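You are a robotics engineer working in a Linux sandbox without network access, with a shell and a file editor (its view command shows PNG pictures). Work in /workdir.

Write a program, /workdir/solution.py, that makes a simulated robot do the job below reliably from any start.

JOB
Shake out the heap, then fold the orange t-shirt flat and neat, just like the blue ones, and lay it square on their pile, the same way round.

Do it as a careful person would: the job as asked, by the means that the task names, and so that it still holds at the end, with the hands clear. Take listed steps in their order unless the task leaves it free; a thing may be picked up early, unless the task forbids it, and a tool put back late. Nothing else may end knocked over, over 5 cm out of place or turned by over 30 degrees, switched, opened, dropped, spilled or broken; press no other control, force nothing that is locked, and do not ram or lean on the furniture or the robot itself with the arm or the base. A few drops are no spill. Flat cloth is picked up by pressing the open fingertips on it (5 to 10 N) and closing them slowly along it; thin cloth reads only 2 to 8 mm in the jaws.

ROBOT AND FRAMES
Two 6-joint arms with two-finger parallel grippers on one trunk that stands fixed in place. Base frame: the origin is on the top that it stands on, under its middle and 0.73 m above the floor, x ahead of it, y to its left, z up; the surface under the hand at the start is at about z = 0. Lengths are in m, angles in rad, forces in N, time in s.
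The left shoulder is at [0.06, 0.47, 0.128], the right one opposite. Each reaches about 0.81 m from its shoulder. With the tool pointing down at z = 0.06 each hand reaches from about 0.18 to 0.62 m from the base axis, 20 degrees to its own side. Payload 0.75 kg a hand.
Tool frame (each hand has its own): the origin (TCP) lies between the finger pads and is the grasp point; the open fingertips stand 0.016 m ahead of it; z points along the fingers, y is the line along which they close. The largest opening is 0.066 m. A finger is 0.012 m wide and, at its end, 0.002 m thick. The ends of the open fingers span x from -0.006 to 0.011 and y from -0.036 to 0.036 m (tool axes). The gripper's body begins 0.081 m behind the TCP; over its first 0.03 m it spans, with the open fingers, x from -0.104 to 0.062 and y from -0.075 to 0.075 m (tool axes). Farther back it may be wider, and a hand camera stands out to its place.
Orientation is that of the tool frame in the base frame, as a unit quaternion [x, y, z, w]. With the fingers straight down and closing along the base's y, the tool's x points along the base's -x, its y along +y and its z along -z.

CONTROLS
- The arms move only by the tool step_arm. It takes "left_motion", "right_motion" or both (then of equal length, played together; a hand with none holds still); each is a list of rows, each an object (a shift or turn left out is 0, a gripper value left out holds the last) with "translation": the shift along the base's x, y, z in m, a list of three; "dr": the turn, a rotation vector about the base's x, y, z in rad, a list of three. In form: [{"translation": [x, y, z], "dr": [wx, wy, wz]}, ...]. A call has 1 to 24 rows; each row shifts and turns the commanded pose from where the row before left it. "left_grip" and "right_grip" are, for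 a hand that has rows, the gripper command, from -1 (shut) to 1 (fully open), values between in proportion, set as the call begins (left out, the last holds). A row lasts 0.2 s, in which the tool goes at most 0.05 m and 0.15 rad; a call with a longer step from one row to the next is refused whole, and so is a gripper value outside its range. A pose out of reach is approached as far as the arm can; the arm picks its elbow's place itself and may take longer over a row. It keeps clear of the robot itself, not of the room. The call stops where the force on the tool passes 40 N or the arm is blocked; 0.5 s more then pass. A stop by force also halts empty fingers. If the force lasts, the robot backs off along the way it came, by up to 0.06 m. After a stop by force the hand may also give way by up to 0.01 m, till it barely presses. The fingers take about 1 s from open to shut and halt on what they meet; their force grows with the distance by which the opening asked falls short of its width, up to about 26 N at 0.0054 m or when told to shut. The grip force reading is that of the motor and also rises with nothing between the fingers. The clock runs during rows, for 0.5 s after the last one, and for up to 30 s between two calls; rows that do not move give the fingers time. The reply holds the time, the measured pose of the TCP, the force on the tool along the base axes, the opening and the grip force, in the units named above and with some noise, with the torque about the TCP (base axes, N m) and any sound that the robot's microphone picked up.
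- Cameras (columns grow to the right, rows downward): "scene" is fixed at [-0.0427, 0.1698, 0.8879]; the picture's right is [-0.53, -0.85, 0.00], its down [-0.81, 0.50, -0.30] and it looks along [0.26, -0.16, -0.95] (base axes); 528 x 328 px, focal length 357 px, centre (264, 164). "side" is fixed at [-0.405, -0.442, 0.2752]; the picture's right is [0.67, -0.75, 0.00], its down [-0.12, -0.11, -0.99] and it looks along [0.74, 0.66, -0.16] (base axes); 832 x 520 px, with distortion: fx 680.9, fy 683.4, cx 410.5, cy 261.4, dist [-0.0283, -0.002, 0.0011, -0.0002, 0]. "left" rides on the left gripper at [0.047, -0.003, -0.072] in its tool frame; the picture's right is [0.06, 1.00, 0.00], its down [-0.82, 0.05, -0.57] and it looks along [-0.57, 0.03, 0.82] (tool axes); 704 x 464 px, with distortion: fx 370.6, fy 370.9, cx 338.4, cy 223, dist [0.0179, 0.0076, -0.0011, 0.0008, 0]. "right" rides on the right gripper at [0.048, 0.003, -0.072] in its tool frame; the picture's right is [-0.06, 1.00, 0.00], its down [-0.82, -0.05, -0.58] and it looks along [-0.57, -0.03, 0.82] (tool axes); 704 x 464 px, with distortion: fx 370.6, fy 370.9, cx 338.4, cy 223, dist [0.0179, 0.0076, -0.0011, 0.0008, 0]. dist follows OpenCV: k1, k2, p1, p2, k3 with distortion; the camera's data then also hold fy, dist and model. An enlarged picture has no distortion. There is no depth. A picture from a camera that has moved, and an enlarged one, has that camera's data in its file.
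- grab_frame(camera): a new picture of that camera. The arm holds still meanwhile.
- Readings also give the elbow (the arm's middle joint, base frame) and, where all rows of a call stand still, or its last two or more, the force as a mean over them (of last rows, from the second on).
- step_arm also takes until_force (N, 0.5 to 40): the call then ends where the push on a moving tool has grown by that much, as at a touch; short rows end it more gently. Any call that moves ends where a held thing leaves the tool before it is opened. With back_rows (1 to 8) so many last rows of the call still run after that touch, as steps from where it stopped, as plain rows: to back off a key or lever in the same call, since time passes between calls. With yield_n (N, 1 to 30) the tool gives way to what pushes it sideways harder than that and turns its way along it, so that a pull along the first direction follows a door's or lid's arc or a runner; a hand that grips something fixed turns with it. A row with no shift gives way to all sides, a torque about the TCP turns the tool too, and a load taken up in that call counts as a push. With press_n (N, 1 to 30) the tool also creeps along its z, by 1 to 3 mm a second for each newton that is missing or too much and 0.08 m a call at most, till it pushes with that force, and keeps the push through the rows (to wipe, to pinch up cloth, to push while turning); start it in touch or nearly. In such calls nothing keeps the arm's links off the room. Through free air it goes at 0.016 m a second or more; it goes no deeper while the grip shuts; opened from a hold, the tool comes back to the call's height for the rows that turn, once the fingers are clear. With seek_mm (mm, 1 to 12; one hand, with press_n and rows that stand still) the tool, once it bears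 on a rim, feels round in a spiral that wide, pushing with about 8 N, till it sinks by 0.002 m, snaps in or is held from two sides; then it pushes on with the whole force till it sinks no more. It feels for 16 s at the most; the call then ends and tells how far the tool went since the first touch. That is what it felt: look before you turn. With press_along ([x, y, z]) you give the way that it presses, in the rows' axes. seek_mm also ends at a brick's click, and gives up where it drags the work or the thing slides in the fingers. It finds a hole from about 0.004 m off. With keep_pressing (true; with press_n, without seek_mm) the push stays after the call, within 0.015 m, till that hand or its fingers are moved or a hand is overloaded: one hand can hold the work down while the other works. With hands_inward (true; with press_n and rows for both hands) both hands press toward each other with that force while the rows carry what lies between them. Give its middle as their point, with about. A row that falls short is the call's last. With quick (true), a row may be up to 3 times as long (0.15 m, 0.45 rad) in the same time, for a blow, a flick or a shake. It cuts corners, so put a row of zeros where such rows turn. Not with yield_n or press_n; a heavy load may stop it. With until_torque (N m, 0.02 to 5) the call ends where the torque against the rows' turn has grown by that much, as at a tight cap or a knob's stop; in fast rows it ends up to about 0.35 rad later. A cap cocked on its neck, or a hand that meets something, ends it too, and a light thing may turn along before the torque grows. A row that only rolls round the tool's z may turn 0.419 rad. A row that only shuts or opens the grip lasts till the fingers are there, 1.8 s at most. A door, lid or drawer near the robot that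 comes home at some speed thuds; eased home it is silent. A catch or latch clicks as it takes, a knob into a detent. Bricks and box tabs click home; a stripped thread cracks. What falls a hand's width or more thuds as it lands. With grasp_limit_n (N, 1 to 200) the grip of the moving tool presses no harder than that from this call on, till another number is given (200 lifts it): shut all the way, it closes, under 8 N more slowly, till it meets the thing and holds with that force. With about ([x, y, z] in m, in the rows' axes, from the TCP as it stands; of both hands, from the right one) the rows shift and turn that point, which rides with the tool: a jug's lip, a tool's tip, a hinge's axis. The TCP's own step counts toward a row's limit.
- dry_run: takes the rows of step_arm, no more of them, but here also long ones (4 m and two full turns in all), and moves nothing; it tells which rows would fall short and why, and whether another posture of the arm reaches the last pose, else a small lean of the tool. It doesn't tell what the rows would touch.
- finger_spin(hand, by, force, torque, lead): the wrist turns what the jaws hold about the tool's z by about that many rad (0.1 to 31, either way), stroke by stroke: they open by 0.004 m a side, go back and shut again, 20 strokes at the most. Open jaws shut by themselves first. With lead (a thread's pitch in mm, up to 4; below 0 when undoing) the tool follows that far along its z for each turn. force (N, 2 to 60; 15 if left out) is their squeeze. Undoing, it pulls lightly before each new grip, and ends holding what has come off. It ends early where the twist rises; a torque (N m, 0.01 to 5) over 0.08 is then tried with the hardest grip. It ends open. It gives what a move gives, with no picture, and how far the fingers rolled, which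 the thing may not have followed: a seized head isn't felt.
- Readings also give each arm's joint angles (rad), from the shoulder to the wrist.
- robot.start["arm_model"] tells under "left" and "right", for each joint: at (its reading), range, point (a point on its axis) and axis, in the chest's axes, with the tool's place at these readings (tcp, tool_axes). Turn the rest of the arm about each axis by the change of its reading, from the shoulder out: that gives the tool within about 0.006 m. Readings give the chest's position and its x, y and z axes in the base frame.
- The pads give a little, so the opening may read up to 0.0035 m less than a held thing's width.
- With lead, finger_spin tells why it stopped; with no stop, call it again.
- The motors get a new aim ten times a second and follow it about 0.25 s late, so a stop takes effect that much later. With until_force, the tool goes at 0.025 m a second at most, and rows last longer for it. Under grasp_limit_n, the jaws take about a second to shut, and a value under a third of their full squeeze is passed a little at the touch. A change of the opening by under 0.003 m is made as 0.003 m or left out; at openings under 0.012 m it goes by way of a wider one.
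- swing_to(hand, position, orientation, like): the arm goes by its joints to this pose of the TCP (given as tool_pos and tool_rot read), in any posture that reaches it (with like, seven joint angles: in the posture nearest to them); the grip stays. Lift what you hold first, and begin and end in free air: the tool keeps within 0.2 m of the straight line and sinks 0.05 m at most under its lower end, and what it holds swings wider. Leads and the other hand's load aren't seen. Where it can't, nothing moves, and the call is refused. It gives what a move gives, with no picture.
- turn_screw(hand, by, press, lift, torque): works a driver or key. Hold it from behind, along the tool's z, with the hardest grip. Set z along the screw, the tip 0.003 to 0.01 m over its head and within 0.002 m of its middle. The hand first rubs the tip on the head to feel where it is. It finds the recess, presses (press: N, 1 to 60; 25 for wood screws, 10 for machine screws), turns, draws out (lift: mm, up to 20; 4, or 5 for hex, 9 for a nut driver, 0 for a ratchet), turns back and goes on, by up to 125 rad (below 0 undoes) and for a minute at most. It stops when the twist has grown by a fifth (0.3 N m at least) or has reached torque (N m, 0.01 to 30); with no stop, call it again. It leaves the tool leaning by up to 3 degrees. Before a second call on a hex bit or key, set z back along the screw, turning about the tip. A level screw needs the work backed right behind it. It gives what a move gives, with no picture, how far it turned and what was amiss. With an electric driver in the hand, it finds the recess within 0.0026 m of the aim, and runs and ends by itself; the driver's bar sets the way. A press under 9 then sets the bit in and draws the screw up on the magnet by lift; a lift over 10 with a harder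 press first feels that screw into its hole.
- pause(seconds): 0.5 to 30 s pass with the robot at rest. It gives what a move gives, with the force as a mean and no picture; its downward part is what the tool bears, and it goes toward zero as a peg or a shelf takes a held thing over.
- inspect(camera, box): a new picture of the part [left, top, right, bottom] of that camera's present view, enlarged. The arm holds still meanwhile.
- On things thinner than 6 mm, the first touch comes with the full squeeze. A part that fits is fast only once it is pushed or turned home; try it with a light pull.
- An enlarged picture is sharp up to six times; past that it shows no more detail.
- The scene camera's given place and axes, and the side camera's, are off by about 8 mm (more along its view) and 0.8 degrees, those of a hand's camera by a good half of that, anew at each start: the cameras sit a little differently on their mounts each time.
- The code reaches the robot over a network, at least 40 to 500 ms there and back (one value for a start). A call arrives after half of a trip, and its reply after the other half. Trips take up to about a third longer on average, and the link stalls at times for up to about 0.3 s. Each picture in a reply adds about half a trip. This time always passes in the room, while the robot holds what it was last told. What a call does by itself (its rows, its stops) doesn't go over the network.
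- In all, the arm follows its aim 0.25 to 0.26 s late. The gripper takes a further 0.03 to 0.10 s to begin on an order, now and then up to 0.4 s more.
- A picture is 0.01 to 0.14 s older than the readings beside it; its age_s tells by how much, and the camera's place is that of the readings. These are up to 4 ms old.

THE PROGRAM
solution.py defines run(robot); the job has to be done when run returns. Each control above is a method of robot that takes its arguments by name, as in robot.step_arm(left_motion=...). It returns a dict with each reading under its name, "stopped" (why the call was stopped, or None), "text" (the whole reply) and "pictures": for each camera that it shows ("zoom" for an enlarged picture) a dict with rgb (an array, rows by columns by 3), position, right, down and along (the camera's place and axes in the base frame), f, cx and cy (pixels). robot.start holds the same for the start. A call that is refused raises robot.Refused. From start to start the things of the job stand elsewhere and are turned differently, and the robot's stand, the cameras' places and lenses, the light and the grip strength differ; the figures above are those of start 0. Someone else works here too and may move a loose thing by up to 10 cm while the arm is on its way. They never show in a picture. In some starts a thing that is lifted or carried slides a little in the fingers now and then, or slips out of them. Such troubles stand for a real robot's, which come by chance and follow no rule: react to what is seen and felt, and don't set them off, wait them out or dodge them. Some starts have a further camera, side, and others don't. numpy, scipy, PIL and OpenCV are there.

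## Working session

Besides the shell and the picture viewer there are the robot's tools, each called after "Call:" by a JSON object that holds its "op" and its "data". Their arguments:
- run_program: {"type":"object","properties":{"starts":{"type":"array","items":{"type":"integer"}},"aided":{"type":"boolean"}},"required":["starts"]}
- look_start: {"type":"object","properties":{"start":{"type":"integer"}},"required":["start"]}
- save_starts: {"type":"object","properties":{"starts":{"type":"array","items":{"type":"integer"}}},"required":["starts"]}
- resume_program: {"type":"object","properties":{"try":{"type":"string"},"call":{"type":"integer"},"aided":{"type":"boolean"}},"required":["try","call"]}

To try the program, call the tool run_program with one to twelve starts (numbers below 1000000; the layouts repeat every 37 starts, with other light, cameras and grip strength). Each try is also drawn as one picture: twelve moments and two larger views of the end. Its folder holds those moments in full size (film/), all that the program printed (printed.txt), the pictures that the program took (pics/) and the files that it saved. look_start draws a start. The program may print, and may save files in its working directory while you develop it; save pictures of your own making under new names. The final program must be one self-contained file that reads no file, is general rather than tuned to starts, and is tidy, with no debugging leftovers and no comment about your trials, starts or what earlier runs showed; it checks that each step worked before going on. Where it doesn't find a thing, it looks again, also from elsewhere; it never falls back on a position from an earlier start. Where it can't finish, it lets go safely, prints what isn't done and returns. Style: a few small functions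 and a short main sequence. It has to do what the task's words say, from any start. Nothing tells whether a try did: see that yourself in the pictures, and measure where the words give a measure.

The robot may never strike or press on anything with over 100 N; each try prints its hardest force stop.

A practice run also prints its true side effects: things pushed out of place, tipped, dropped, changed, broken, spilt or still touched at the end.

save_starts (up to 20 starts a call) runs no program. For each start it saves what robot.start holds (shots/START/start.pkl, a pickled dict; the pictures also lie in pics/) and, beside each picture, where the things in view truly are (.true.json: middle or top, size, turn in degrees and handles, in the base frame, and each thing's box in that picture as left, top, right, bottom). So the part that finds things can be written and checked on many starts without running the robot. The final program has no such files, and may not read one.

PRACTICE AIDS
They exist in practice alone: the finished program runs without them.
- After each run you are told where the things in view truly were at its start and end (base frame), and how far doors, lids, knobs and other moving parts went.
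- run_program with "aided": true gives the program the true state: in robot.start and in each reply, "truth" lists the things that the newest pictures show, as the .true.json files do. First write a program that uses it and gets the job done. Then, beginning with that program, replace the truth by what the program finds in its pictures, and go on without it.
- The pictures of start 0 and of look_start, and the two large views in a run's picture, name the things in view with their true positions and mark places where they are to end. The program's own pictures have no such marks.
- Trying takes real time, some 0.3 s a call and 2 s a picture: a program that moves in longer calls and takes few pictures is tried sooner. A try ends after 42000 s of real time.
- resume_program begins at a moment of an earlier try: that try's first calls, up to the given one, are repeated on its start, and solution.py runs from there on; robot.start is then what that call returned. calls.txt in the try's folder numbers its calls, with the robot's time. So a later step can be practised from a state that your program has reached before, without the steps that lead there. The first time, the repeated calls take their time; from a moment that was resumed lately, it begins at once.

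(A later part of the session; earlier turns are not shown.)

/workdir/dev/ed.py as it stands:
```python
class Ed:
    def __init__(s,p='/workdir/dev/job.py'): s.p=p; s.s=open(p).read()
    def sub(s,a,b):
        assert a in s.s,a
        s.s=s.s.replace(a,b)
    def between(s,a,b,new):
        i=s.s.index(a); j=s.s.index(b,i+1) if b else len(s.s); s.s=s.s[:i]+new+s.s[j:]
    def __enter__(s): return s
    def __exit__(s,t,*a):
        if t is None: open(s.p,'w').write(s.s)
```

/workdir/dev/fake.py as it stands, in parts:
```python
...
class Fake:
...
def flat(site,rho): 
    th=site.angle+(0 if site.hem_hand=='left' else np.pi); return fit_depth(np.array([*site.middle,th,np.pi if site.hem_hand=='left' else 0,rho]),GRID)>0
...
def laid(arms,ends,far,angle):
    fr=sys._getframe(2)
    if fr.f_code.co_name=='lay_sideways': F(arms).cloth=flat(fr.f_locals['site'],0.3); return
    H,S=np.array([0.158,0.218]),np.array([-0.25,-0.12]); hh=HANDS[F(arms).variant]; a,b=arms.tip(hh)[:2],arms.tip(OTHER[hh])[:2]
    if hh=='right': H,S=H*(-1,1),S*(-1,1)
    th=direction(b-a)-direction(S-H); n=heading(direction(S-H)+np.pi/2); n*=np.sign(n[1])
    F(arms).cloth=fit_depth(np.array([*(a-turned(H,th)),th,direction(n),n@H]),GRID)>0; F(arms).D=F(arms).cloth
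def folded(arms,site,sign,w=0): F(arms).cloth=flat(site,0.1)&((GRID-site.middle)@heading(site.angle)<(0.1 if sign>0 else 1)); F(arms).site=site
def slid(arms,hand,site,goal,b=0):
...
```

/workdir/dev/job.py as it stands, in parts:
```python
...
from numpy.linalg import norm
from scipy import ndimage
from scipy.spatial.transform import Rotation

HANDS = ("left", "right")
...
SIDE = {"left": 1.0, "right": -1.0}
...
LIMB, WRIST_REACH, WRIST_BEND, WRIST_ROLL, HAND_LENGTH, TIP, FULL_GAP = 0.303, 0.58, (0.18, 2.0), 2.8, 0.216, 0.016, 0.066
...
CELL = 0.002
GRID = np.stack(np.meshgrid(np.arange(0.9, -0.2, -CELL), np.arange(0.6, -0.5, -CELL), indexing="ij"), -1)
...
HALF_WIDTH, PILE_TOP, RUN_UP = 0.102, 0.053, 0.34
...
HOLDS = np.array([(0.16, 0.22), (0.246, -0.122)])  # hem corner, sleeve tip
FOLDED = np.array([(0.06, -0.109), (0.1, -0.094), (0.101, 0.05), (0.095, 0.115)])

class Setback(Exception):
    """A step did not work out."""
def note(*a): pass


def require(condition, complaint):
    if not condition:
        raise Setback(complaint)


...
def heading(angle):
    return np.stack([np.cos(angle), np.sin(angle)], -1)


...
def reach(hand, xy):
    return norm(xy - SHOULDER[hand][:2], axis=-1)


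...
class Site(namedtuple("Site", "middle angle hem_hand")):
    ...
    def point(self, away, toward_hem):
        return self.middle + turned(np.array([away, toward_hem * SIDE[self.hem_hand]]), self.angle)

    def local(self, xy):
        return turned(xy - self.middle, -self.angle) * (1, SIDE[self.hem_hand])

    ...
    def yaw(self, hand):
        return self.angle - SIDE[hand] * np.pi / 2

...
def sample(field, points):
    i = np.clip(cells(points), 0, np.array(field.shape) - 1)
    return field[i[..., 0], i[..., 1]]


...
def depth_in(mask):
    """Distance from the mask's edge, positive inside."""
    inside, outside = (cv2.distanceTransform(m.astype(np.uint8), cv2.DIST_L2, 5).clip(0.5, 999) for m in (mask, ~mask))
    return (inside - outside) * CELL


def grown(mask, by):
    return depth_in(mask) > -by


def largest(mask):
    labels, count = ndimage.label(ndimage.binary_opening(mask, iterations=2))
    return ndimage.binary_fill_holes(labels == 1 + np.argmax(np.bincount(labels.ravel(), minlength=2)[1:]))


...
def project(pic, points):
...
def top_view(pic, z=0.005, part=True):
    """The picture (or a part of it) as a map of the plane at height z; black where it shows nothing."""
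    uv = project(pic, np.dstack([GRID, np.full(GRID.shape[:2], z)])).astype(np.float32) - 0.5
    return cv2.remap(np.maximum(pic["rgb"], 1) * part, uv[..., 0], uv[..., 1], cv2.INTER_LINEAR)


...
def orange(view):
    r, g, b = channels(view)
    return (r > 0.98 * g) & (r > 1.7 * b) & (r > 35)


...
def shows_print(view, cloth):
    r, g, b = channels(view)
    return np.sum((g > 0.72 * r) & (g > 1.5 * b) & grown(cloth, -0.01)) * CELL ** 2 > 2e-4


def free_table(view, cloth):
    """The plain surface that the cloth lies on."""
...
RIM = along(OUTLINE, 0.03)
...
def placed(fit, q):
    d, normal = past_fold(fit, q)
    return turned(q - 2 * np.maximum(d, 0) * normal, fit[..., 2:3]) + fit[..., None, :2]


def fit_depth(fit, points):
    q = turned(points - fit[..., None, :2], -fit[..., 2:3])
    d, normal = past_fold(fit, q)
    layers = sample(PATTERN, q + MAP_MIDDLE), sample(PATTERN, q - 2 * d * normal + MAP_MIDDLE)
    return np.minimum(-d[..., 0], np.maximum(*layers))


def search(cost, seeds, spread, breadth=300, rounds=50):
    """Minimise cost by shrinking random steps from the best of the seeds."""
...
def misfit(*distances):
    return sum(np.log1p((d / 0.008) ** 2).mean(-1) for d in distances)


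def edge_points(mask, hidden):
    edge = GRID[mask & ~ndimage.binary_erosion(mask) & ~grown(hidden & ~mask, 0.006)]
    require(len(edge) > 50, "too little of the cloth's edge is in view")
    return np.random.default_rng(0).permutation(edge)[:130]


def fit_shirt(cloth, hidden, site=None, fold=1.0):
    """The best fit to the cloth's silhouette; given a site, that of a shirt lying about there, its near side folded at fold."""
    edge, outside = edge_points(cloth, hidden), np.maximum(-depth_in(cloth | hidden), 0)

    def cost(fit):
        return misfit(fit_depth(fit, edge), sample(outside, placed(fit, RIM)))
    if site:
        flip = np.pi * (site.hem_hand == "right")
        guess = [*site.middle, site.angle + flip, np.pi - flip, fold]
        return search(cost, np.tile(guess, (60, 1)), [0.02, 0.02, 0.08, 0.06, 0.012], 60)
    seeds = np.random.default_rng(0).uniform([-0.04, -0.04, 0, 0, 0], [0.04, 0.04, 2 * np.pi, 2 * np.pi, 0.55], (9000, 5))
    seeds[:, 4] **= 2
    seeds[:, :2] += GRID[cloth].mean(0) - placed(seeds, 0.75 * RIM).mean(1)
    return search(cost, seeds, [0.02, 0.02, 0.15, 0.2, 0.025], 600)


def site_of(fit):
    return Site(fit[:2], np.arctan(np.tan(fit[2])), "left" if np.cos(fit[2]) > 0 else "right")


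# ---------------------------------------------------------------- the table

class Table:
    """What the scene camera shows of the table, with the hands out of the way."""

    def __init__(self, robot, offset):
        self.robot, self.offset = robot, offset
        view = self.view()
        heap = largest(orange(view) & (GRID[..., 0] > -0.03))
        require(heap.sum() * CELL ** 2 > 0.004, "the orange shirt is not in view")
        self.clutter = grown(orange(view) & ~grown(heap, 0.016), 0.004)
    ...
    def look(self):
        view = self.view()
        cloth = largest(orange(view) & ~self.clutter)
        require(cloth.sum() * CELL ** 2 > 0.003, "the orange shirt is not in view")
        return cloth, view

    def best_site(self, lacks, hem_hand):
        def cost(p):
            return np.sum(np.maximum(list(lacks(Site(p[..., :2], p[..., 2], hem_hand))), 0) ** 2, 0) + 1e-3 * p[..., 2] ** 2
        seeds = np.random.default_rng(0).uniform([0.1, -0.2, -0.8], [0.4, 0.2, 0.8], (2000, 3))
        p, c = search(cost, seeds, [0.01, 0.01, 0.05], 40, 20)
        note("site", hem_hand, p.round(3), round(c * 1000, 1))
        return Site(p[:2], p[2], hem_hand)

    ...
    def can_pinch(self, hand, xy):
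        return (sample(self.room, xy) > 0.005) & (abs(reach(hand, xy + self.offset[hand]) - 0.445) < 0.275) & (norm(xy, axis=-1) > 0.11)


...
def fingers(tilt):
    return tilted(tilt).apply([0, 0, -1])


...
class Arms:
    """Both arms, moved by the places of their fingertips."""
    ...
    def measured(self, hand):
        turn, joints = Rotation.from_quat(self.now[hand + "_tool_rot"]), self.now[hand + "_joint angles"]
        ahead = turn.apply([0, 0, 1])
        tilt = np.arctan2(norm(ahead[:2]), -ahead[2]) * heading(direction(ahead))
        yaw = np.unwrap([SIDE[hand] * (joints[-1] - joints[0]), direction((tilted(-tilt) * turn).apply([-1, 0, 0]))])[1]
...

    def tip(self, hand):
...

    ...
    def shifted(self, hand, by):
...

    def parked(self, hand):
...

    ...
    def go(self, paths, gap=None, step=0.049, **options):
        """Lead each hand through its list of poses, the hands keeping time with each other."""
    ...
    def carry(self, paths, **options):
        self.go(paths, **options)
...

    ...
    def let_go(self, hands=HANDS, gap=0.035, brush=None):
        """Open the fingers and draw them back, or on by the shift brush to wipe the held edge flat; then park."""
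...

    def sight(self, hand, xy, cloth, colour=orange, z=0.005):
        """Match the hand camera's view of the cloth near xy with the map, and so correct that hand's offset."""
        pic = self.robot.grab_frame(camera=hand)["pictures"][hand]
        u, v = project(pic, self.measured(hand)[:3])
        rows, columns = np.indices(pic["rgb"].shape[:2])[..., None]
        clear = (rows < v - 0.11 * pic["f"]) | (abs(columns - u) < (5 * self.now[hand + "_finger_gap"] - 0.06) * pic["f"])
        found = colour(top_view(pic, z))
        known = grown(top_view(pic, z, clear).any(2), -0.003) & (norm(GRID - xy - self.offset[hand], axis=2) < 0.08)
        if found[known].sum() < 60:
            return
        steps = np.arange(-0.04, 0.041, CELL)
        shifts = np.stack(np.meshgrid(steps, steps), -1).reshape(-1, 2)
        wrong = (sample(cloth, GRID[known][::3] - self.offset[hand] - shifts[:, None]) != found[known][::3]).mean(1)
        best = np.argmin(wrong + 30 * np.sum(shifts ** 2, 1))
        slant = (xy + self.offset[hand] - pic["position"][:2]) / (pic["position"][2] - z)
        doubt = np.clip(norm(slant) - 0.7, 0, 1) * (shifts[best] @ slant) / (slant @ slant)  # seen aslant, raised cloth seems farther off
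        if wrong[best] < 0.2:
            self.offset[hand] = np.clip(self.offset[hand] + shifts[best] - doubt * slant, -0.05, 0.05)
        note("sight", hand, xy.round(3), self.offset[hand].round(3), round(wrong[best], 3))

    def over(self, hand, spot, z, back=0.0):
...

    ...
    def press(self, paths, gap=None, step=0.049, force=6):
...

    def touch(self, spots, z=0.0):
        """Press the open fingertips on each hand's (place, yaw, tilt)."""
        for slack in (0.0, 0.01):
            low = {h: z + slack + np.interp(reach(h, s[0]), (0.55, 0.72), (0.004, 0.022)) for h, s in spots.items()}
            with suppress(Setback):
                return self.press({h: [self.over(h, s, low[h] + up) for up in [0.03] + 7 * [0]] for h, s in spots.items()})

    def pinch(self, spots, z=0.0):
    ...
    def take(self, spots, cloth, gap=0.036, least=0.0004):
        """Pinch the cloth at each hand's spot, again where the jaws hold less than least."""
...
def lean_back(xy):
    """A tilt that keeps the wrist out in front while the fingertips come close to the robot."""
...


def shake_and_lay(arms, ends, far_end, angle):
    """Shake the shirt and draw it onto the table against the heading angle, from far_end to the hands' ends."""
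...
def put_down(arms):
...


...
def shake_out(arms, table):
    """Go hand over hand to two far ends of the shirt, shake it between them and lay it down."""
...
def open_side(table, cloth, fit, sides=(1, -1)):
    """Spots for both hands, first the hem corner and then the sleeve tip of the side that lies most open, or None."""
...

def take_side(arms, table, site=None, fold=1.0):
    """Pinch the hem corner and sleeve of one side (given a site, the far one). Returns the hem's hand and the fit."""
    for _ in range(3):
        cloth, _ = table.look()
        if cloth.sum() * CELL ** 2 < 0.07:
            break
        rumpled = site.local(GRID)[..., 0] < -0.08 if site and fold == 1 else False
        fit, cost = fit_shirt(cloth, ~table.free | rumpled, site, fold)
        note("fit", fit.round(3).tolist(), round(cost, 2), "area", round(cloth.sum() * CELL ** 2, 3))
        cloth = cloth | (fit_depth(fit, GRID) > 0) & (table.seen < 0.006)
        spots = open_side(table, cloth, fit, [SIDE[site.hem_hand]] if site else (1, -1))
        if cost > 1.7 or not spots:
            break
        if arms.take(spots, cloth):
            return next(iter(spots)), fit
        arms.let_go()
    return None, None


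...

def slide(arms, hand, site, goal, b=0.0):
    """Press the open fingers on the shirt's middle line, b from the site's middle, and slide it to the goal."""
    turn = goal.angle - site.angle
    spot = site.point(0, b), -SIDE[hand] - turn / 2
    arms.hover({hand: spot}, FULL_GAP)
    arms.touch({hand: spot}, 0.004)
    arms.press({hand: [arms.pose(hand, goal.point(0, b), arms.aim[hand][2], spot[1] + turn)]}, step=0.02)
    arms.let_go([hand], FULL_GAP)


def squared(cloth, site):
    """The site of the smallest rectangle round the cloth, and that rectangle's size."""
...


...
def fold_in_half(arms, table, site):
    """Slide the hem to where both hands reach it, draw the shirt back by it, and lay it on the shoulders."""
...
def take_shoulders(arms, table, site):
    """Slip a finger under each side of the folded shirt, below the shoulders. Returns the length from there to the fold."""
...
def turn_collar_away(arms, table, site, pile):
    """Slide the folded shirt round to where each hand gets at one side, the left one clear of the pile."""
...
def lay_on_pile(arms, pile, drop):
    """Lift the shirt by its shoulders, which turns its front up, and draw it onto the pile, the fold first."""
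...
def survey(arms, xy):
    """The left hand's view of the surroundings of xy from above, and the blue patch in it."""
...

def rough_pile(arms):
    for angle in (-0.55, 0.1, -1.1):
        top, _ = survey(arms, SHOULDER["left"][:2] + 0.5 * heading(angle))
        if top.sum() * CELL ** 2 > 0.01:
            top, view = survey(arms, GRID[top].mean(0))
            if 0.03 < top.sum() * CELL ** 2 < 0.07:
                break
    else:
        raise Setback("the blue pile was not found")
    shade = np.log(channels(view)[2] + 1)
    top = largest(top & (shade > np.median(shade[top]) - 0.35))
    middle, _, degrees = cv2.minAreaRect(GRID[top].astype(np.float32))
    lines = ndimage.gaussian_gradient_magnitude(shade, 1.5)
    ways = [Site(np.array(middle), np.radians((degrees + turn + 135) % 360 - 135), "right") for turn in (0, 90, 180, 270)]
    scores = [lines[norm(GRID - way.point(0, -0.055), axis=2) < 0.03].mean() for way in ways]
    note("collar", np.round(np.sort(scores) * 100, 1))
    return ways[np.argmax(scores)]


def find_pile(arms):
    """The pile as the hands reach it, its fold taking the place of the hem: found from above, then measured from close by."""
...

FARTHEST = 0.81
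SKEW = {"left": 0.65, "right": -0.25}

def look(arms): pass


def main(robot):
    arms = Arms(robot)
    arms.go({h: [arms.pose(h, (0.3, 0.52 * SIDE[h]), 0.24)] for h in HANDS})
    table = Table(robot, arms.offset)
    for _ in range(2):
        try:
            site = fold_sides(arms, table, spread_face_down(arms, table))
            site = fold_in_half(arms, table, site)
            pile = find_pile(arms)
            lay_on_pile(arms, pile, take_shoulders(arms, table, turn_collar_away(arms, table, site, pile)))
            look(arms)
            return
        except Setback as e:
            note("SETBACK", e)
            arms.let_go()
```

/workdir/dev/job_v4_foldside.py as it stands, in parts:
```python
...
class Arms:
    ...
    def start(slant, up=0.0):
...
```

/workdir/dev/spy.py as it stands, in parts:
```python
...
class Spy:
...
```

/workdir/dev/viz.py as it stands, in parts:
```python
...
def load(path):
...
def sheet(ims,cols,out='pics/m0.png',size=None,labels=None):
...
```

```bash
cd /workdir && cp dev/job.py dev/job_v12_040.py && PYTHONPATH=dev python3 - <<'E'
from ed import Ed
with Ed() as e:
    e.sub('from scipy import ndimage\n','from scipy import ndimage, stats\n')
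    e.between('def edge_points(','def site_of(','''def edge_points(mask, hidden):
    """Points picked at random from the visible part of the mask's edge."""
    return np.random.default_rng(0).permutation(GRID[mask & ~ndimage.binary_erosion(mask) & ~grown(hidden & ~mask, 0.006)])[:200]


def fit_shirt(cloth, hidden, site=None, fold=1.0):
    """The best fit to the cloth's silhouette; given a site, that of a shirt lying about there, its near side folded at fold."""
    edge, outside = edge_points(cloth, hidden)[:130], np.maximum(-depth_in(cloth | hidden), 0)
    require(len(edge) > 50, "too little of the shirt's edge is in view")

    def cost(fit):
        return misfit(fit_depth(fit, edge), sample(outside, placed(fit, RIM)))
    if site:
        guesses = [[*site.middle, site.angle + flip + turn, np.pi - flip, fold] for flip in (0, np.pi) for turn in np.linspace(-0.4, 0.4, 41)]
        return search(cost, np.array(guesses), [0.02, 0.02, 0.08, 0.06, 0.012], 80)
    seeds = np.random.default_rng(0).uniform([-0.04, -0.04, 0, 0, 0], [0.04, 0.04, 2 * np.pi, 2 * np.pi, 0.55], (9000, 5))
    seeds[:, 4] **= 2
    seeds[:, :2] += GRID[cloth].mean(0) - placed(seeds, 0.75 * RIM).mean(1)
    return search(cost, seeds, [0.02, 0.02, 0.15, 0.2, 0.025], 600)


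def flaw(cloth, hidden, fit, cost):
    """How far the cloth is from lying as flat as the fit (1 is good enough), and whether more so at the hem."""
    rim = RIM[abs(RIM[:, 0]) < 0.13]
    missing = -sample(depth_in(cloth | hidden), placed(fit, rim))
    return max(cost / 0.35, missing.max() / 0.014), rim[missing.argmax(), 1] > 0


''')
    e.between('class Table:','    def best_site(','''def aligned(pic, edge, guess):
    """The turn of the camera, close to the guess, that brings the cloth's edge in its picture onto these points."""
    view, place = top_view(pic, part=pic["clear"]), pic["position"]
    rays = np.c_[edge, np.full(len(edge), 0.005)] - place
    depth = depth_in(orange(view))

    def shown(turn):
        d = rays - np.cross(turn[..., None, :], rays)
        return place[:2] + d[..., :2] * rays[:, 2:] / d[..., 2:]
    rays = rays[sample(depth_in(view.any(2)), shown(guess)) > 0.03]
    if len(rays) < 15:
        return guess
    seeds = guess + np.random.default_rng(0).normal(0, 0.04, (1500, 3))
    return search(lambda turn: misfit(sample(depth, shown(turn))) + 30 * np.sum((turn - guess) ** 2, -1), seeds, 0.015, 60, 25)[0]


def blended(view, extra):
    """The view, with what it misses taken from the extra one."""
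    valid = grown(extra.any(2), -0.006)
    both = valid & view.any(2)
    weight = np.where(valid, np.clip(depth_in(view.any(2)) / 0.03, 0, 1), 1)[..., None]
    return weight * view + (1 - weight) * extra * np.median(view[both] / np.maximum(extra[both], 1), 0)


class Table:
    """A map of the table from the scene camera, filled in from a hand's camera where that shows too little."""

    def __init__(self, arms):
        self.arms, self.turns, self.clutter = arms, {h: np.zeros(3) for h in HANDS}, GRID[..., 0] < -0.03
        heap, view = self.look(whole=True)
        self.clutter = grown(orange(view) & ~grown(heap, 0.016), 0.004)
        self.seen = depth_in(view.any(2))
        self.free = free_table(view, heap)
        self.room = np.min([depth_in(self.free | (self.seen < 0.012)), norm(GRID, axis=2) - 0.05,
                            *(reach(h, GRID) - 0.11 for h in HANDS)], 0)
        self.shaking_site = self.best_site(self.lacks_to_shake, "left")
        self.sites = {h: self.best_site(self.lacks_to_fold, h) for h in HANDS}

    def look(self, whole=False):
        """The cloth's mask and the map."""
        view = top_view(self.arms.robot.grab_frame(camera="scene")["pictures"]["scene"])
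        cloth, unseen = largest(orange(view) & ~self.clutter), ~view.any(2)
        wanted = grown(cloth, 0.01) | (whole or area(cloth) < 0.003) & (norm(GRID - (0.22, 0), axis=2) < 0.22)
        for hand in HANDS:
            if area(wanted & unseen & (SIDE[hand] * GRID[..., 1] > 0)) > 0.0004 and not self.arms.holds(hand):
                view = blended(view, self.from_above(hand, edge_points(cloth, unseen)))
                cloth, unseen = largest(orange(view) & ~self.clutter), ~view.any(2)
        require(area(cloth) > 0.003, "the orange shirt is not in view")
        return cloth, view

    def from_above(self, hand, edge):
        arms, side = self.arms, SIDE[hand]
        with suppress(Setback):
            arms.go({hand: [arms.pose(hand, (0.34, 0.31 * side) - arms.offset[hand], 0.5, -3.1 * side, (0.68, -0.3 * side))]}, FULL_GAP, 0.1)
        pic = arms.picture(hand)
        arms.go({hand: [arms.parked(hand)]}, step=0.1)
        self.turns[hand] = aligned(pic, edge, self.turns[hand])
        note("turn", hand, self.turns[hand].round(3))
        pic.update({axis: Rotation.from_rotvec(self.turns[hand]).apply(pic[axis]) for axis in ("right", "down", "along")})
        return top_view(pic, part=pic["clear"])

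    def hidden(self, cloth, view):
        """Where the map tells nothing of the cloth: off the free table, out of view or under an arm."""
        return grown(~self.free | (view.max(2) < 0.6 * np.median(view[self.free & ~cloth & view.any(2)])), 0.006)

''')
    e.sub('''def largest(mask):''','''def area(mask):
    return mask.sum() * CELL ** 2


def largest(mask):''')
    e.sub('return np.sum((g > 0.72 * r) & (g > 1.5 * b) & grown(cloth, -0.01)) * CELL ** 2 > 2e-4','return area((g > 0.72 * r) & (g > 1.5 * b) & grown(cloth, -0.01)) > 2e-4')
    e.sub('cloth.sum() * CELL ** 2','area(cloth)'); e.sub('top.sum() * CELL ** 2','area(top)')
    e.sub('sample(self.room, xy) > 0.005) & (abs(reach(hand, xy + self.offset[hand])','sample(self.room, xy) > 0.005) & (abs(reach(hand, xy + self.arms.offset[hand])')
    e.between('    def sight(self','        if found[known]','''    def picture(self, hand):
        """The hand camera's picture, with a mask of the part that is clear of the fingers."""
        pic = dict(self.robot.grab_frame(camera=hand)["pictures"][hand])
        u, v = project(pic, self.measured(hand)[:3])
        rows, columns = np.indices(pic["rgb"].shape[:2])[..., None]
        between = (5 * self.now[hand + "_finger_gap"] - 0.06) * pic["f"] + 0.3 * np.maximum(rows - v, 0)
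        return {**pic, "clear": (rows < v - 0.11 * pic["f"]) | (abs(columns - u) < between)}

    def sight(self, hand, xy, cloth, colour=orange, z=0.005):
        """Match the hand camera's view of the cloth near xy with the map, and so correct that hand's offset."""
        pic = self.picture(hand)
        found = colour(top_view(pic, z))
        known = grown(top_view(pic, z, pic["clear"]).any(2), -0.003) & (norm(GRID - xy - self.offset[hand], axis=2) < 0.08)
''')
    e.sub('''            with suppress(Setback):
                return self.press({h: [self.over(h, s, low[h] + up) for up in [0.03] + 7 * [0]] for h, s in spots.items()})''',
'''            with suppress(Setback):
                self.go({h: [self.over(h, s, low[h] + 0.03)] for h, s in spots.items()})
                return self.press({h: [self.over(h, s, low[h] + up) for up in [0.012] + 6 * [0]] for h, s in spots.items()})''')
    e.between('def take_side(','def slide(','''def take_side(arms, table, site, fold):
    """Pinch the hem corner and sleeve of one side; of a shirt laid at a site, the far one. Returns the hem's hand, the fit and its flaw."""
    for _ in range(3):
        cloth, view = table.look()
        if area(cloth) < 0.07:
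            break
        hidden = table.hidden(cloth, view) | (site.local(GRID)[..., 0] < -0.08 if site and not fold else False)
        fit, cost = fit_shirt(cloth, hidden, site, fold or 1.0)
        note("fit", fit.round(3).tolist(), round(cost, 2), "area", round(area(cloth), 3), "flaw", round(flaw(cloth, hidden, fit, cost)[0], 2))
        spots = open_side(table, cloth, fit, [SIDE[site_of(fit).hem_hand]] if site else (1, -1))
        if cost > 1.7 or not spots:
            break
        if arms.take(spots, cloth):
            return next(iter(spots)), fit, flaw(cloth, hidden, fit, cost)[0]
        arms.let_go()
    return None, None, None


def lay_sideways(arms, table, site, tolerance):
    """Lay the shirt, held by one side, at the site. Returns where it lies, and whether flat on its front."""
    holds = np.array([site.point(0.02 - a, b) for a, b in HOLDS])
    squeeze = min(1, (norm(arms.tip("left") - arms.tip("right")) + 0.04) / norm(holds[0] - holds[1]))
    ends = {h: holds.mean(0) + squeeze * (p - holds.mean(0)) for (h, _), p in zip(site.holds(), holds)}
    slant = 0.17  # the hem's hand is held higher, or the shoulders roll in
    for _ in range(3):
        shake_and_lay(arms, ends, site.point(0.265, -0.128), site.angle - slant * SIDE[site.hem_hand])
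        cloth, view = table.look()
        hidden = table.hidden(cloth, view) | (site.local(GRID)[..., 0] < -0.1)
        fit, cost = fit_shirt(cloth, hidden, site)
        laid, (rumpled, at_hem) = site_of(fit), flaw(cloth, hidden, fit, cost)
        astray = max(norm(laid.local(arms.tip(h)[:2]) - (0.02 - a, b)) for h, (a, b) in site.holds())
        note("laid", fit.round(3).tolist(), round(cost, 2), "s", round(slant, 2), "flaw", round(rumpled, 2), "astray", round(astray, 3), "print", shows_print(view, cloth))
        if shows_print(view, cloth) or cost > 1.3 or astray > 0.06:
            break
        if rumpled < tolerance:
            return laid, True
        slant = 0.09 if at_hem else 0.26
    return laid if cost < 1.7 else None, False


# ---------------------------------------------------------------- folding

def crease(table, site, sign):
    """The line (slope and distance from the middle) of the folded edge on one side of the shirt, or None."""
    cloth, view = table.look()
    a, b = site.local(edge_points(cloth, table.hidden(cloth, view))).T
    on = (abs(sign * a - 0.11) < 0.045) & (abs(b - 0.02) < 0.19)
    return stats.theilslopes(sign * a[on], b[on], method="joint")[:2] if on.sum() > 6 and np.ptp(b[on]) > 0.08 else None


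def fold_side(arms, table, site, sign, line):
    """Turn the held side of the shirt (the far one if sign is 1) over, until it creases at the distance line from the middle."""
    def pose(hand, a, b, z, turn):
        xy = site.point(sign * a, b)
        return arms.pose(hand, xy, z, site.yaw(hand), sign * max(0.19 * turn, sign * lean_back(xy)[0]) * heading(site.angle))
    ends, paths = {}, {}
    for (h, (held, _)), taken_up in zip(site.holds(), (0.014, 0.025)):
        a, b = site.local(arms.tip(h)[:2])
        ends[h] = np.array([2 * line - held + taken_up + 0.015, b])
        paths[h] = [pose(h, np.interp(np.cos(t), (-1, 1), (ends[h][0], abs(a))), b, 0.016 + 0.6 * (held - line) * np.sin(t), t)
                    for t in np.linspace(0, np.pi, 6)[1:]]
    arms.carry(paths, step=0.045)
    for _ in range(3):
        found = crease(table, site, sign)
        excess = {h: np.clip(np.polyval(found, 0.8 * b) - line, -0.02, 0.02) if found else 0.0 for h, (_, b) in ends.items()}
        note("crease", sign, round(line, 3), found and np.round(found, 3), {h: round(x, 3) for h, x in excess.items()})
        if max(map(abs, excess.values())) < 0.004:
            break
        ends = {h: end - (1.8 * excess[h], 0) for h, end in ends.items()}
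        arms.carry({h: [pose(h, *end, z, np.pi) for z in (0.03, 0.016, 0.016)] for h, end in ends.items()})
    arms.let_go(brush=-sign * 0.035 * heading(site.angle))


def spread_and_fold_sides(arms, table):
    """Shake the shirt and turn it over until it lies flat on its front, then fold in both sides."""
    site = fold = None
    for tolerance in np.linspace(1, 2.2, 14):
        hem_hand, fit, rumpled = take_side(arms, table, site, fold)
        if not hem_hand:
            site = fold = None
            shake_out(arms, table)
        elif fold and rumpled < 1.3 * tolerance and abs(fit[4] - HALF_WIDTH) < 0.015 * tolerance:
            fold_side(arms, table, site_of(fit), 1, HALF_WIDTH + 0.6 * (HALF_WIDTH - fit[4]))
            return site_of(fit)
        else:
            site, ready = lay_sideways(arms, table, table.sites[hem_hand], tolerance)
            fold = HALF_WIDTH if ready else None
            if ready:
                fold_side(arms, table, site, -1, HALF_WIDTH)
            else:
                put_down(arms)
    raise Setback("the shirt would not lie flat")


''')
    e.between('FARTHEST = 0.81','def look(arms)','')
    e.sub('FOLDED = np.array','FARTHEST, SKEW = 0.81, {"left": 0.65, "right": -0.25}  # of the hands that lay the folded shirt down\nFOLDED = np.array')
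    e.between('def main(robot):',None,'''def start_over(arms):
    """Bring what the hands still hold to the middle of the table, and let go."""
    for holding in (False, True):
        hands = [h for h in HANDS if arms.holds(h) == holding]
        with suppress(Setback):
            if hands and holding:
                arms.go({h: [arms.shifted(h, (0, 0, max(0, 0.3 - arms.aim[h][2])))] + [arms.pose(h, (0.22, 0.1 * SIDE[h]), z) for z in (0.4, 0.12)] for h in hands})
        with suppress(Setback):
            if hands:
                arms.let_go(hands)


def main(robot):
    arms = Arms(robot)
    arms.go({h: [arms.pose(h, (0.3, 0.52 * SIDE[h]), 0.24)] for h in HANDS})
    table = Table(arms)
    for _ in range(5):
        try:
            site = fold_in_half(arms, table, spread_and_fold_sides(arms, table))
            pile = find_pile(arms)
            lay_on_pile(arms, pile, take_shoulders(arms, table, turn_collar_away(arms, table, site, pile)))
            look(arms)
            return
        except Setback as e:
            note("SETBACK", e)
            start_over(arms)
''')
E
cat > /tmp/f1.py <<'E'
import sys,re,glob,json,time; sys.path.insert(0,'/workdir/dev')
import viz
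from job import *
def looks(r):
    pics=sorted(glob.glob(f'/workdir/keep/{r}/*_scene.png')); lines=open(f'/workdir/runs/{r}/log.txt').readlines()
    k=len(pics)-sum('camera=scene' in l and 'grab' in l for l in lines)-1; first=pics[k+1]
    for l in lines:
        if 'grab_frame camera=scene' in l: k+=1; n=l.split()[0]
        m=re.match(r'(fit|laid) (\[.*?\]) ([\d.]+)',l)
        if m: yield first,int(n),m[1],np.array(json.loads(m[2])),float(m[3]),pics[k],l
class A:
    offset={h:np.zeros(2) for h in HANDS}
    def __init__(s,p): s.robot=s; s.p=p
    def grab_frame(s,camera): return {'pictures':{'scene':viz.load(s.p)}}
    def holds(s,h): return True
if __name__=='__main__':
  for s in (3,16,6,8,0,1,2,7,10,22):
    t=None; prev=None
    for first,n,kind,fit,cost,p,l in looks(f'040_start{s}'):
        if t is None: a=A(first); t=Table(a)
        a.p=p; cloth,view=t.look()
        if kind=='laid' and ' s -0.15' not in l:
            site=t.sites[site_of(fit).hem_hand]; hid=t.hidden(cloth,view)|(site.local(GRID)[...,0]<-0.1); t0=time.time()
            f,c=fit_shirt(cloth,hid,site); print(s,n,'laid',cost,'->',round(c,2),site.hem_hand[0],site_of(f).hem_hand[0],'flaw',np.round(flaw(cloth,hid,f,c),2),round(time.time()-t0,1))
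        if kind=='fit' and prev!='laid':
            hid=t.hidden(cloth,view); t0=time.time(); f,c=fit_shirt(cloth,hid); print(s,n,'FIT',cost,'->',round(c,2),f.round(2),fit.round(2),round(time.time()-t0,1))
        prev=kind
E
python3 /tmp/f1.py
```

```text
3 26 FIT 0.64 -> 0.3 [ 0.17 -0.01  0.86  2.29  0.06] [ 0.17 -0.01  0.86  2.29  0.06] 0.7
3 35 laid 0.39 -> 0.39 l l flaw [1.12 0.  ] 0.1
3 39 laid 0.12 -> 0.12 l l flaw [0.34 0.  ] 0.1
3 62 laid 1.55 -> 1.55 l l flaw [4.43 0.  ] 0.1
3 66 laid 0.14 -> 0.14 l l flaw [0.41 0.  ] 0.1
3 78 laid 0.08 -> 0.08 l l flaw [0.22 0.  ] 0.1
3 82 laid 0.43 -> 0.43 l l flaw [1.22 0.  ] 0.1
3 102 laid 1.46 -> 1.46 l l flaw [4.16 0.  ] 0.1
16 26 FIT 1.01 -> 1.05 [0.17 0.03 2.29 0.91 0.07] [0.17 0.03 2.28 0.82 0.06] 0.7
16 35 laid 0.17 -> 0.17 r r flaw [0.5 0. ] 0.1
16 39 laid 0.89 -> 0.88 r r flaw [2.53 1.  ] 0.1
16 62 laid 0.96 -> 0.96 r r flaw [2.75 0.  ] 0.1
16 66 laid 0.73 -> 0.74 r r flaw [2.1 1. ] 0.1
16 78 laid 0.77 -> 0.77 r r flaw [2.21 1.  ] 0.1
16 82 laid 0.6 -> 0.6 r r flaw [1.72 1.  ] 0.1
6 26 FIT 0.45 -> 0.38 [ 0.16 -0.01  2.25  0.85  0.05] [ 0.16 -0.01  2.26  0.86  0.05] 0.7
6 35 laid 0.97 -> 0.97 r r flaw [2.76 0.  ] 0.1
6 39 laid 0.56 -> 0.56 r r flaw [1.6 0. ] 0.1
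6 62 laid 1.01 -> 1.01 r r flaw [2.89 0.  ] 0.1
6 66 laid 0.83 -> 0.83 r r flaw [2.38 0.  ] 0.1
6 78 laid 0.93 -> 0.93 r r flaw [2.64 1.  ] 0.1
6 82 laid 1.58 -> 1.54 r l flaw [4.39 0.  ] 0.1
8 26 FIT 0.41 -> 0.38 [ 0.15 -0.04  2.25  0.89  0.06] [ 0.15 -0.04  2.24  0.9   0.06] 0.7
8 35 laid 0.4 -> 0.4 r r flaw [1.16 0.  ] 0.1
8 39 laid 0.45 -> 0.45 r r flaw [1.27 0.  ] 0.1
8 62 laid 1.46 -> 1.46 r r flaw [4.17 0.  ] 0.1
8 66 laid 1.21 -> 1.21 r r flaw [3.47 0.  ] 0.1
8 78 laid 0.12 -> 0.12 r r flaw [0.34 0.  ] 0.1
8 82 laid 1.43 -> 1.39 r l flaw [3.98 0.  ] 0.1
8 102 laid 2.01 -> 2.01 r r flaw [5.74 1.  ] 0.1
0 26 FIT 0.23 -> 0.34 [ 0.19 -0.05  4.68  4.67  0.12] [ 0.2  -0.05  4.68  4.71  0.12] 0.7
0 35 laid 0.16 -> 0.16 r r flaw [0.45 0.  ] 0.1
0 39 laid 0.18 -> 0.18 r r flaw [0.51 0.  ] 0.1
0 63 laid 0.1 -> 0.1 r r flaw [0.53 0.  ] 0.1
0 67 laid 0.16 -> 0.16 r r flaw [0.84 0.  ] 0.1
0 79 laid 1.51 -> 1.51 r r flaw [4.3 1. ] 0.1
0 83 laid 1.71 -> 1.62 r r flaw [4.63 1.  ] 0.1
1 26 FIT 0.14 -> 0.16 [ 0.19 -0.06  4.69  4.71  0.11] [ 0.19 -0.06  4.69  4.71  0.11] 0.7
1 40 laid 1.51 -> 1.51 r r flaw [4.31 0.  ] 0.1
1 44 laid 1.47 -> 1.47 r r flaw [4.2 0. ] 0.1
1 92 FIT 0.61 -> 0.38 [ 0.17 -0.08  0.86  2.3   0.07] [ 0.18 -0.08  4.5   4.93  0.08] 0.6
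1 105 laid 1.2 -> 0.97 r l flaw [2.77 0.  ] 0.1
1 109 laid 1.4 -> 0.56 r l flaw [1.6 0. ] 0.1
2 26 FIT 0.55 -> 0.4 [ 0.13 -0.04  0.59  2.67  0.05] [ 0.13 -0.03  0.58  2.68  0.05] 0.7
2 35 laid 0.3 -> 0.31 l l flaw [0.87 0.  ] 0.1
2 39 laid 0.19 -> 0.19 l l flaw [0.53 1.  ] 0.1
2 62 laid 0.74 -> 0.74 l l flaw [2.1 1. ] 0.1
2 66 laid 0.1 -> 0.1 l l flaw [0.28 0.  ] 0.1
2 78 laid 1.24 -> 1.24 l l flaw [3.54 1.  ] 0.1
2 82 laid 1.3 -> 1.3 l l flaw [3.72 1.  ] 0.1
7 26 FIT 0.33 -> 0.23 [ 0.14 -0.02  2.29  0.85  0.05] [ 0.14 -0.02  2.29  0.86  0.05] 0.7
7 35 laid 0.37 -> 0.37 r r flaw [1.07 0.  ] 0.1
7 39 laid 0.93 -> 0.93 r r flaw [2.67 1.  ] 0.1
7 66 FIT 0.23 -> 0.16 [ 0.18 -0.03  4.72  4.73  0.1 ] [ 0.18 -0.03  4.71  4.74  0.1 ] 0.6
7 79 laid 1.31 -> 1.31 r r flaw [3.74 1.  ] 0.1
7 83 laid 0.11 -> 0.11 r r flaw [0.32 0.  ] 0.1
7 95 laid 0.47 -> 0.47 r r flaw [1.33 1.  ] 0.1
7 99 laid 0.43 -> 0.43 r r flaw [1.22 0.  ] 0.1
10 26 FIT 1.99 -> 1.92 [0.1  0.   5.56 3.75 0.03] [0.09 0.08 4.03 5.57 0.03] 0.7
10 44 FIT 0.42 -> 0.35 [0.14 0.01 2.16 0.95 0.06] [0.14 0.01 2.16 0.94 0.06] 0.7
10 53 laid 0.61 -> 0.61 r r flaw [1.74 0.  ] 0.1
10 57 laid 0.83 -> 0.82 r r flaw [2.35 0.  ] 0.1
10 80 laid 0.39 -> 0.39 r r flaw [1.1 0. ] 0.1
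10 84 laid 0.24 -> 0.23 r r flaw [0.67 0.  ] 0.1
22 26 FIT 1.19 -> 1.23 [0.19 0.01 4.71 4.86 0.09] [0.2  0.01 4.72 4.86 0.09] 0.7
22 35 laid 1.55 -> 1.55 l l flaw [4.43 1.  ] 0.1
22 39 laid 1.34 -> 1.34 l l flaw [3.82 1.  ] 0.1
22 67 FIT 0.36 -> 0.36 [0.15 0.03 0.9  2.3  0.05] [0.15 0.03 0.91 2.3  0.05] 0.7
22 80 laid 0.55 -> 0.55 l l flaw [1.57 1.  ] 0.1
22 84 laid 0.96 -> 0.96 l l flaw [2.76 1.  ] 0.1
```

```bash
cd /workdir && PYTHONPATH=dev python3 - <<'E'
from ed import Ed
with Ed() as e:
    e.between('def flaw(','def site_of(','''def flaw(cloth, hidden, fit, cost):
    """How far the cloth is from lying as flat as the fit (1 is good enough), and whether more so at the hem."""
    missing = np.maximum(-sample(depth_in(cloth | hidden), placed(fit, RIM)), 0)
    return max(cost / 0.35, missing[abs(RIM[:, 0]) < 0.13].max() / 0.014), missing @ np.sign(RIM[:, 1] - 0.03) > 0


''')
    e.sub('''        guesses = [[*site.middle, site.angle + flip + turn, np.pi - flip, fold] for flip in (0, np.pi) for turn in np.linspace(-0.4, 0.4, 41)]
        return search(cost, np.array(guesses), [0.02, 0.02, 0.08, 0.06, 0.012], 80)
''','''        guesses = (np.array([[*site.middle, site.angle + flip + turn, np.pi - flip, fold] for turn in np.linspace(-0.4, 0.4, 61)]) for flip in (0, np.pi))
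        fits = [search(cost, seeds, [0.02, 0.02, 0.08, 0.06, 0.012], 60) for seeds in guesses]
        return min(fits, key=lambda f: f[1] + 0.3 * (site_of(f[0]).hem_hand != site.hem_hand))
''')
    e.sub('0.55], (9000, 5))','0.55], (20000, 5))'); e.sub('0.2, 0.025], 600)','0.2, 0.025], 1000, 80)')
with Ed('/workdir/dev/fake.py') as e:
    e.sub('def folded(arms,site,sign,w=0)','def folded(arms,table,site,sign,w=0)')
E
python3 /tmp/f1.py | grep -E "FIT|^(3 35|6 35|10 53|22 84|8 62|2 78|16 39|6 82|1 109)"; python3 dev/fake.py 22l 5l 15r 0r; cat /tmp/fake.log | cut -c1-150
```

```text
3 26 FIT 0.64 -> 0.3 [ 0.17 -0.01  0.86  2.29  0.06] [ 0.17 -0.01  0.86  2.29  0.06] 2.1
3 35 laid 0.39 -> 0.39 l l flaw [1.12 1.  ] 0.1
16 26 FIT 1.01 -> 1.05 [0.17 0.03 2.29 0.91 0.07] [0.17 0.03 2.28 0.82 0.06] 2.2
16 39 laid 0.89 -> 0.89 r r flaw [2.53 0.  ] 0.1
6 26 FIT 0.45 -> 0.37 [ 0.16 -0.01  2.25  0.86  0.05] [ 0.16 -0.01  2.26  0.86  0.05] 2.2
6 35 laid 0.97 -> 0.97 r r flaw [2.77 1.  ] 0.2
6 82 laid 1.58 -> 1.58 r r flaw [4.5 1. ] 0.1
8 26 FIT 0.41 -> 0.38 [ 0.15 -0.04  2.25  0.89  0.06] [ 0.15 -0.04  2.24  0.9   0.06] 2.1
8 62 laid 1.46 -> 1.46 r r flaw [4.17 0.  ] 0.2
0 26 FIT 0.23 -> 0.34 [ 0.19 -0.05  4.68  4.66  0.12] [ 0.2  -0.05  4.68  4.71  0.12] 2.3
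1 26 FIT 0.14 -> 0.15 [ 0.19 -0.06  4.69  4.71  0.11] [ 0.19 -0.06  4.69  4.71  0.11] 2.2
1 92 FIT 0.61 -> 0.38 [ 0.17 -0.08  0.86  2.3   0.07] [ 0.18 -0.08  4.5   4.93  0.08] 2.2
1 109 laid 1.4 -> 0.56 r l flaw [1.59 1.  ] 0.2
2 26 FIT 0.55 -> 0.4 [ 0.13 -0.04  0.59  2.67  0.05] [ 0.13 -0.03  0.58  2.68  0.05] 2.2
2 78 laid 1.24 -> 1.24 l l flaw [3.54 1.  ] 0.1
7 26 FIT 0.33 -> 0.23 [ 0.14 -0.02  2.28  0.86  0.05] [ 0.14 -0.02  2.29  0.86  0.05] 2.2
7 66 FIT 0.23 -> 0.16 [ 0.18 -0.03  4.72  4.73  0.1 ] [ 0.18 -0.03  4.71  4.74  0.1 ] 2.4
10 26 FIT 1.99 -> 1.91 [0.1  0.   5.56 3.75 0.03] [0.09 0.08 4.03 5.57 0.03] 2.3
10 44 FIT 0.42 -> 0.35 [0.14 0.01 2.16 0.95 0.06] [0.14 0.01 2.16 0.94 0.06] 2.3
10 53 laid 0.61 -> 0.6 r r flaw [1.73 1.  ] 0.2
22 26 FIT 1.19 -> 1.23 [0.19 0.01 4.71 4.85 0.08] [0.2  0.01 4.72 4.86 0.09] 2.1
22 67 FIT 0.36 -> 0.36 [0.15 0.03 0.91 2.3  0.05] [0.15 0.03 0.91 2.3  0.05] 2.1
22 84 laid 0.96 -> 0.97 l l flaw [2.76 1.  ] 0.2
22l t 167.6 cpu 6 ['site left [ 0.212  0.023 -0.   ] 0.0', 'site left [ 0.206 -0.004  0.193] 0.8'] 1 [(161.8, 'r', [0.6, 0.21, -0.0, 0.6], [0.46, 0.22, 0.08])]
5l t 218.8 cpu 7 ['site left [0.216 0.001 0.   ] 0.0', 'site left [ 0.205 -0.001  0.236] 1.4'] 1 [(208.7, 'r', [0.6, 0.21, -0.0, 0.6], [0.51, 0.18, 0.19])]
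15r t 205.9 cpu 6 ['site right [ 0.209  0.004 -0.177] 0.8'] 6 [(193.2, 'r', [0.6, 0.23, -0.0, 0.58], [0.6, 0.1, 0.27]), (195.7, 'r', [0.6, 0.21, -0.0, 0.59], [0.55, 0.15, 0.19]), (200.3, 'r', [0.6, 0.21, -0.0, 0.6], [0.47, 0.21, 0.08])]
0r t 169.3 cpu 6 ['site right [ 0.207 -0.005 -0.347] 12.2'] 4 [(150.7, 'l', 'ROLL', np.float64(3.11))]
site left [ 0.218 -0.035 -0.018] 0.0
site left [ 0.205 -0.001  0.212] 1.4
site right [ 0.207 -0.005 -0.347] 12.2
tip [0.193  0.0663]
sight right [0.193 0.066] [ 0.012 -0.008] 0.001
tip [0.1934 0.1304]
sight left [0.193 0.13 ] [ 0.012 -0.008] 0.0
span 0.52
fit [0.175, -0.034, 2.253, 0.871, 0.066] 0.02 area 0.12 flaw 0.07
side left [0.206 0.098 0.442] [[0.314, -0.134], [0.126, 0.234]]
side right [0.206 0.098 0.395] [[0.314, -0.134], [0.126, 0.234]]
side left [0.001 0.006 0.121] [[0.118, -0.238], [0.42, -0.144]]
side right [0.001 0.006 0.081] [[0.114, -0.292], [0.424, -0.136]]
sight right [ 0.114 -0.292] [ 0.012 -0.008] 0.006
sight left [ 0.424 -0.136] [ 0.012 -0.008] 0.094
laid [0.207, -0.005, 2.797, 0.134, 1.015] 0.02 s 0.17 flaw 0.07 astray 0.001 print False
crease -1 0.102 None {'right': 0.0, 'left': 0.0}
fit [0.205, -0.005, 2.798, -0.004, 0.098] 0.02 area 0.135 flaw 0.07
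side left [0.    0.002 0.132] [[0.31, -0.192], [0.48, 0.028]]
side right [0.    0.002 0.026] [[0.284, -0.266], [0.48, 0.028]]
sight right [ 0.284 -0.266] [ 0.012 -0.008] 0.046
sight left [0.48  0.028] [ 0.012 -0.008] 0.002
crease 1 0.104 None {'right': 0.0, 'left': 0.0}
sight left [ 0.124 -0.066] [ 0.012 -0.008] 0.001
sight right [ 0.274 -0.066] [ 0.012 -0.008] 0.001
hem Site(middle=array([0.199, 0.143]), angle=np.float64(0.0), hem_hand='right') [0.2  0.46] {'left': array([-0.075,  0.209]), 'right': array([0.075, 0
way [-0.004 -0.576]
collar [0.5 0.6 0.7 1.9]
sight left [0.665 0.213] [ 0.002 -0.014] 0.006
sight left [0.665 0.213] [-0.001 -0.016] 0.006
sight left [0.486 0.321] [ 0.011 -0.024] 0.012
pile [0.517 0.171] 60.6
packet Site(middle=array([ 0.1721, -0.1522]), angle=np.float64(-1.3909428052116488), hem_hand='right') [0.203 0.233]
span 0.12 0.168
off [array([-0., -0.,  0.]), array([ 0.,  0., -0.])]
off [array([ 0., -0., -0.]), array([-0.,  0., -0.])]
```

```bash
cd /workdir && PYTHONPATH=dev python3 - <<'E'
from ed import Ed
with Ed() as e:
    e.sub('0.55], (20000, 5))','0.55], (12000, 5))'); e.sub('0.2, 0.025], 1000, 80)','0.2, 0.025], 700)')
    e.sub('''    site, size = squared(cloth, goal)
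''','''    site, size = squared(cloth, goal)
    note("strip", site.middle.round(3), round(site.angle, 3), size.round(3), "fill", round(area(cloth) / size.prod(), 2))
''')
    e.sub('''    note("hem", site, size.round(3), holds)
''','')
    e.sub('''note("packet", site, size.round(3))''','''note("packet", site.middle.round(3), round(site.angle, 3), size.round(3), "fill", round(area(cloth) / size.prod(), 2))''')
E
cat > dev/batch.py <<'E'
import sys, traceback; sys.path.insert(0,'/workdir/dev')
import job
from spy import Spy
def run(robot):
    robot=Spy(robot,limit=380); job.note=robot.note
    job.look=lambda a:[robot.grab_frame(camera=c) for c in("side",) if c in robot.start["pictures"]]
    lay=job.lay_on_pile
    def lay2(arms,pile,drop):
        robot.limit=1e9; lay(arms,pile,drop); robot.grab_frame(camera='scene'); job.survey(arms,pile.middle); robot.note('DONE')
    job.lay_on_pile=lay2
    try: job.main(robot)
    except Exception: robot.note('EXC',traceback.format_exc()[-400:])
E
cat > /tmp/m.py <<'E'
import sys; sys.path.insert(0,'/workdir/dev')
from fake import *
ims=[]
for n in (5,15):
    f=Fake(n); arms=Arms(f); arms.go({h:[arms.parked(h)] for h in HANDS}); job.note=print; t=Table(arms); f.cloth=flat(t.sites['left'],0.3); c,v=t.look(); print(f.s['time_s'],f.warn)
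    ims+=[v.clip(0,255).astype('u1')[100:500,60:520,::-1],(t.room>0).astype('u1')[100:500,60:520]*200]
viz.sheet(ims,4,'/workdir/pics/m0.png',size=(345,300))
E
python3 /tmp/m.py; cat dev/tt.py dev/tr.py
```

```text
turn right [0.008 0.018 0.002]
site left [0.216 0.001 0.   ] 0.0
site left [ 0.205 -0.001  0.236] 1.4
site right [ 0.209  0.004 -0.183] 0.7
turn right [0.009 0.017 0.001]
13.6 []
turn right [0.01  0.018 0.002]
site left [0.216 0.025 0.   ] 0.0
site left [ 0.209 -0.004  0.18 ] 0.8
site right [ 0.209  0.004 -0.177] 0.8
turn right [ 0.008  0.017 -0.002]
13.6 []
"""tt.py RUN [from]: truth key points in the base frame, cm"""
import sys,json,re,numpy as np
r=sys.argv[1]; last=None; n=0; f=lambda p:'(%.1f %.1f %.1f)'%tuple(100*np.array(p))
for l in open(f'/workdir/runs/{r}/log.txt'):
    if re.match(r'\d+ ',l): n=int(l.split()[0])
    if 'TRUTH' in l and n>=int((sys.argv+[0])[2]):
        t=json.loads(l.split('TRUTH')[1]); c=np.array(t['own_corners'])
        if last is None or np.linalg.norm(c-last)>0.006: print(n,'hem',f(c[0]),f(c[1]),'d=%.1f'%(100*np.linalg.norm(c[0]-c[1])),'slv',f(c[2]),f(c[3]),'neck',f(t['neck']),t['top_z']); last=c
"""tr.py RUN: truth key points in the pile's axes (a across, b toward fold end, z), cm"""
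import sys,json,re; sys.path.insert(0,'/workdir/dev')
from job import *
P=json.load(open('/workdir/dev/piles.json'))
for r in sys.argv[1:]:
    x,y,yaw=P[str(int(r.split('start')[1])%37)]; pile=Site(np.array([x,y]),yaw,'right'); print(r); last=None
    f=lambda p:'(%5.1f %5.1f %4.1f)'%(*100*pile.local(np.array(p[:2])),100*p[2])
    for l in open(f'/workdir/runs/{r}/log.txt'):
        if 'TRUTH' in l:
            t=json.loads(l.split('TRUTH')[1]); c=t['own_corners']; e=t['neck']
            s='  hem '+f(c[0])+f(c[1])+' slv '+f(c[2])+f(c[3])+' neck '+f(e)+' top %.3f'%t.get('top_z',0)
            if norm(pile.local(np.array(e[:2])))<0.25 and (last is None or norm(np.array(c)-last)>0.006): print(s); last=np.array(c)
```

View /workdir/pics/m0.png

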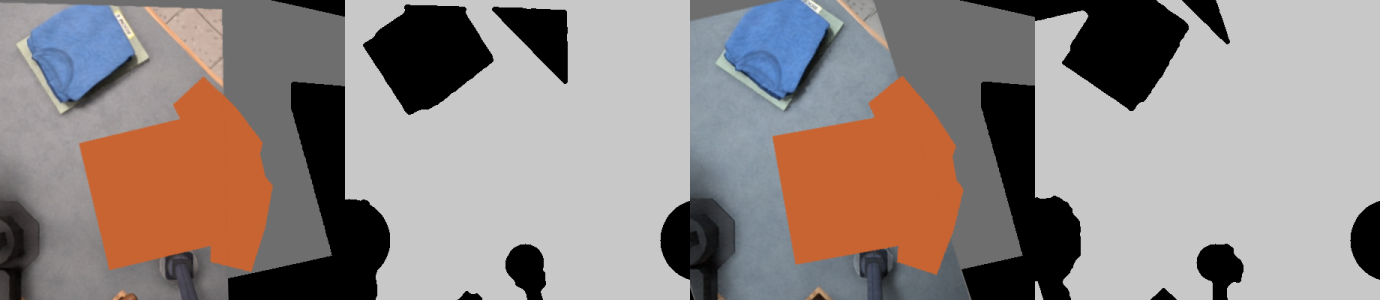

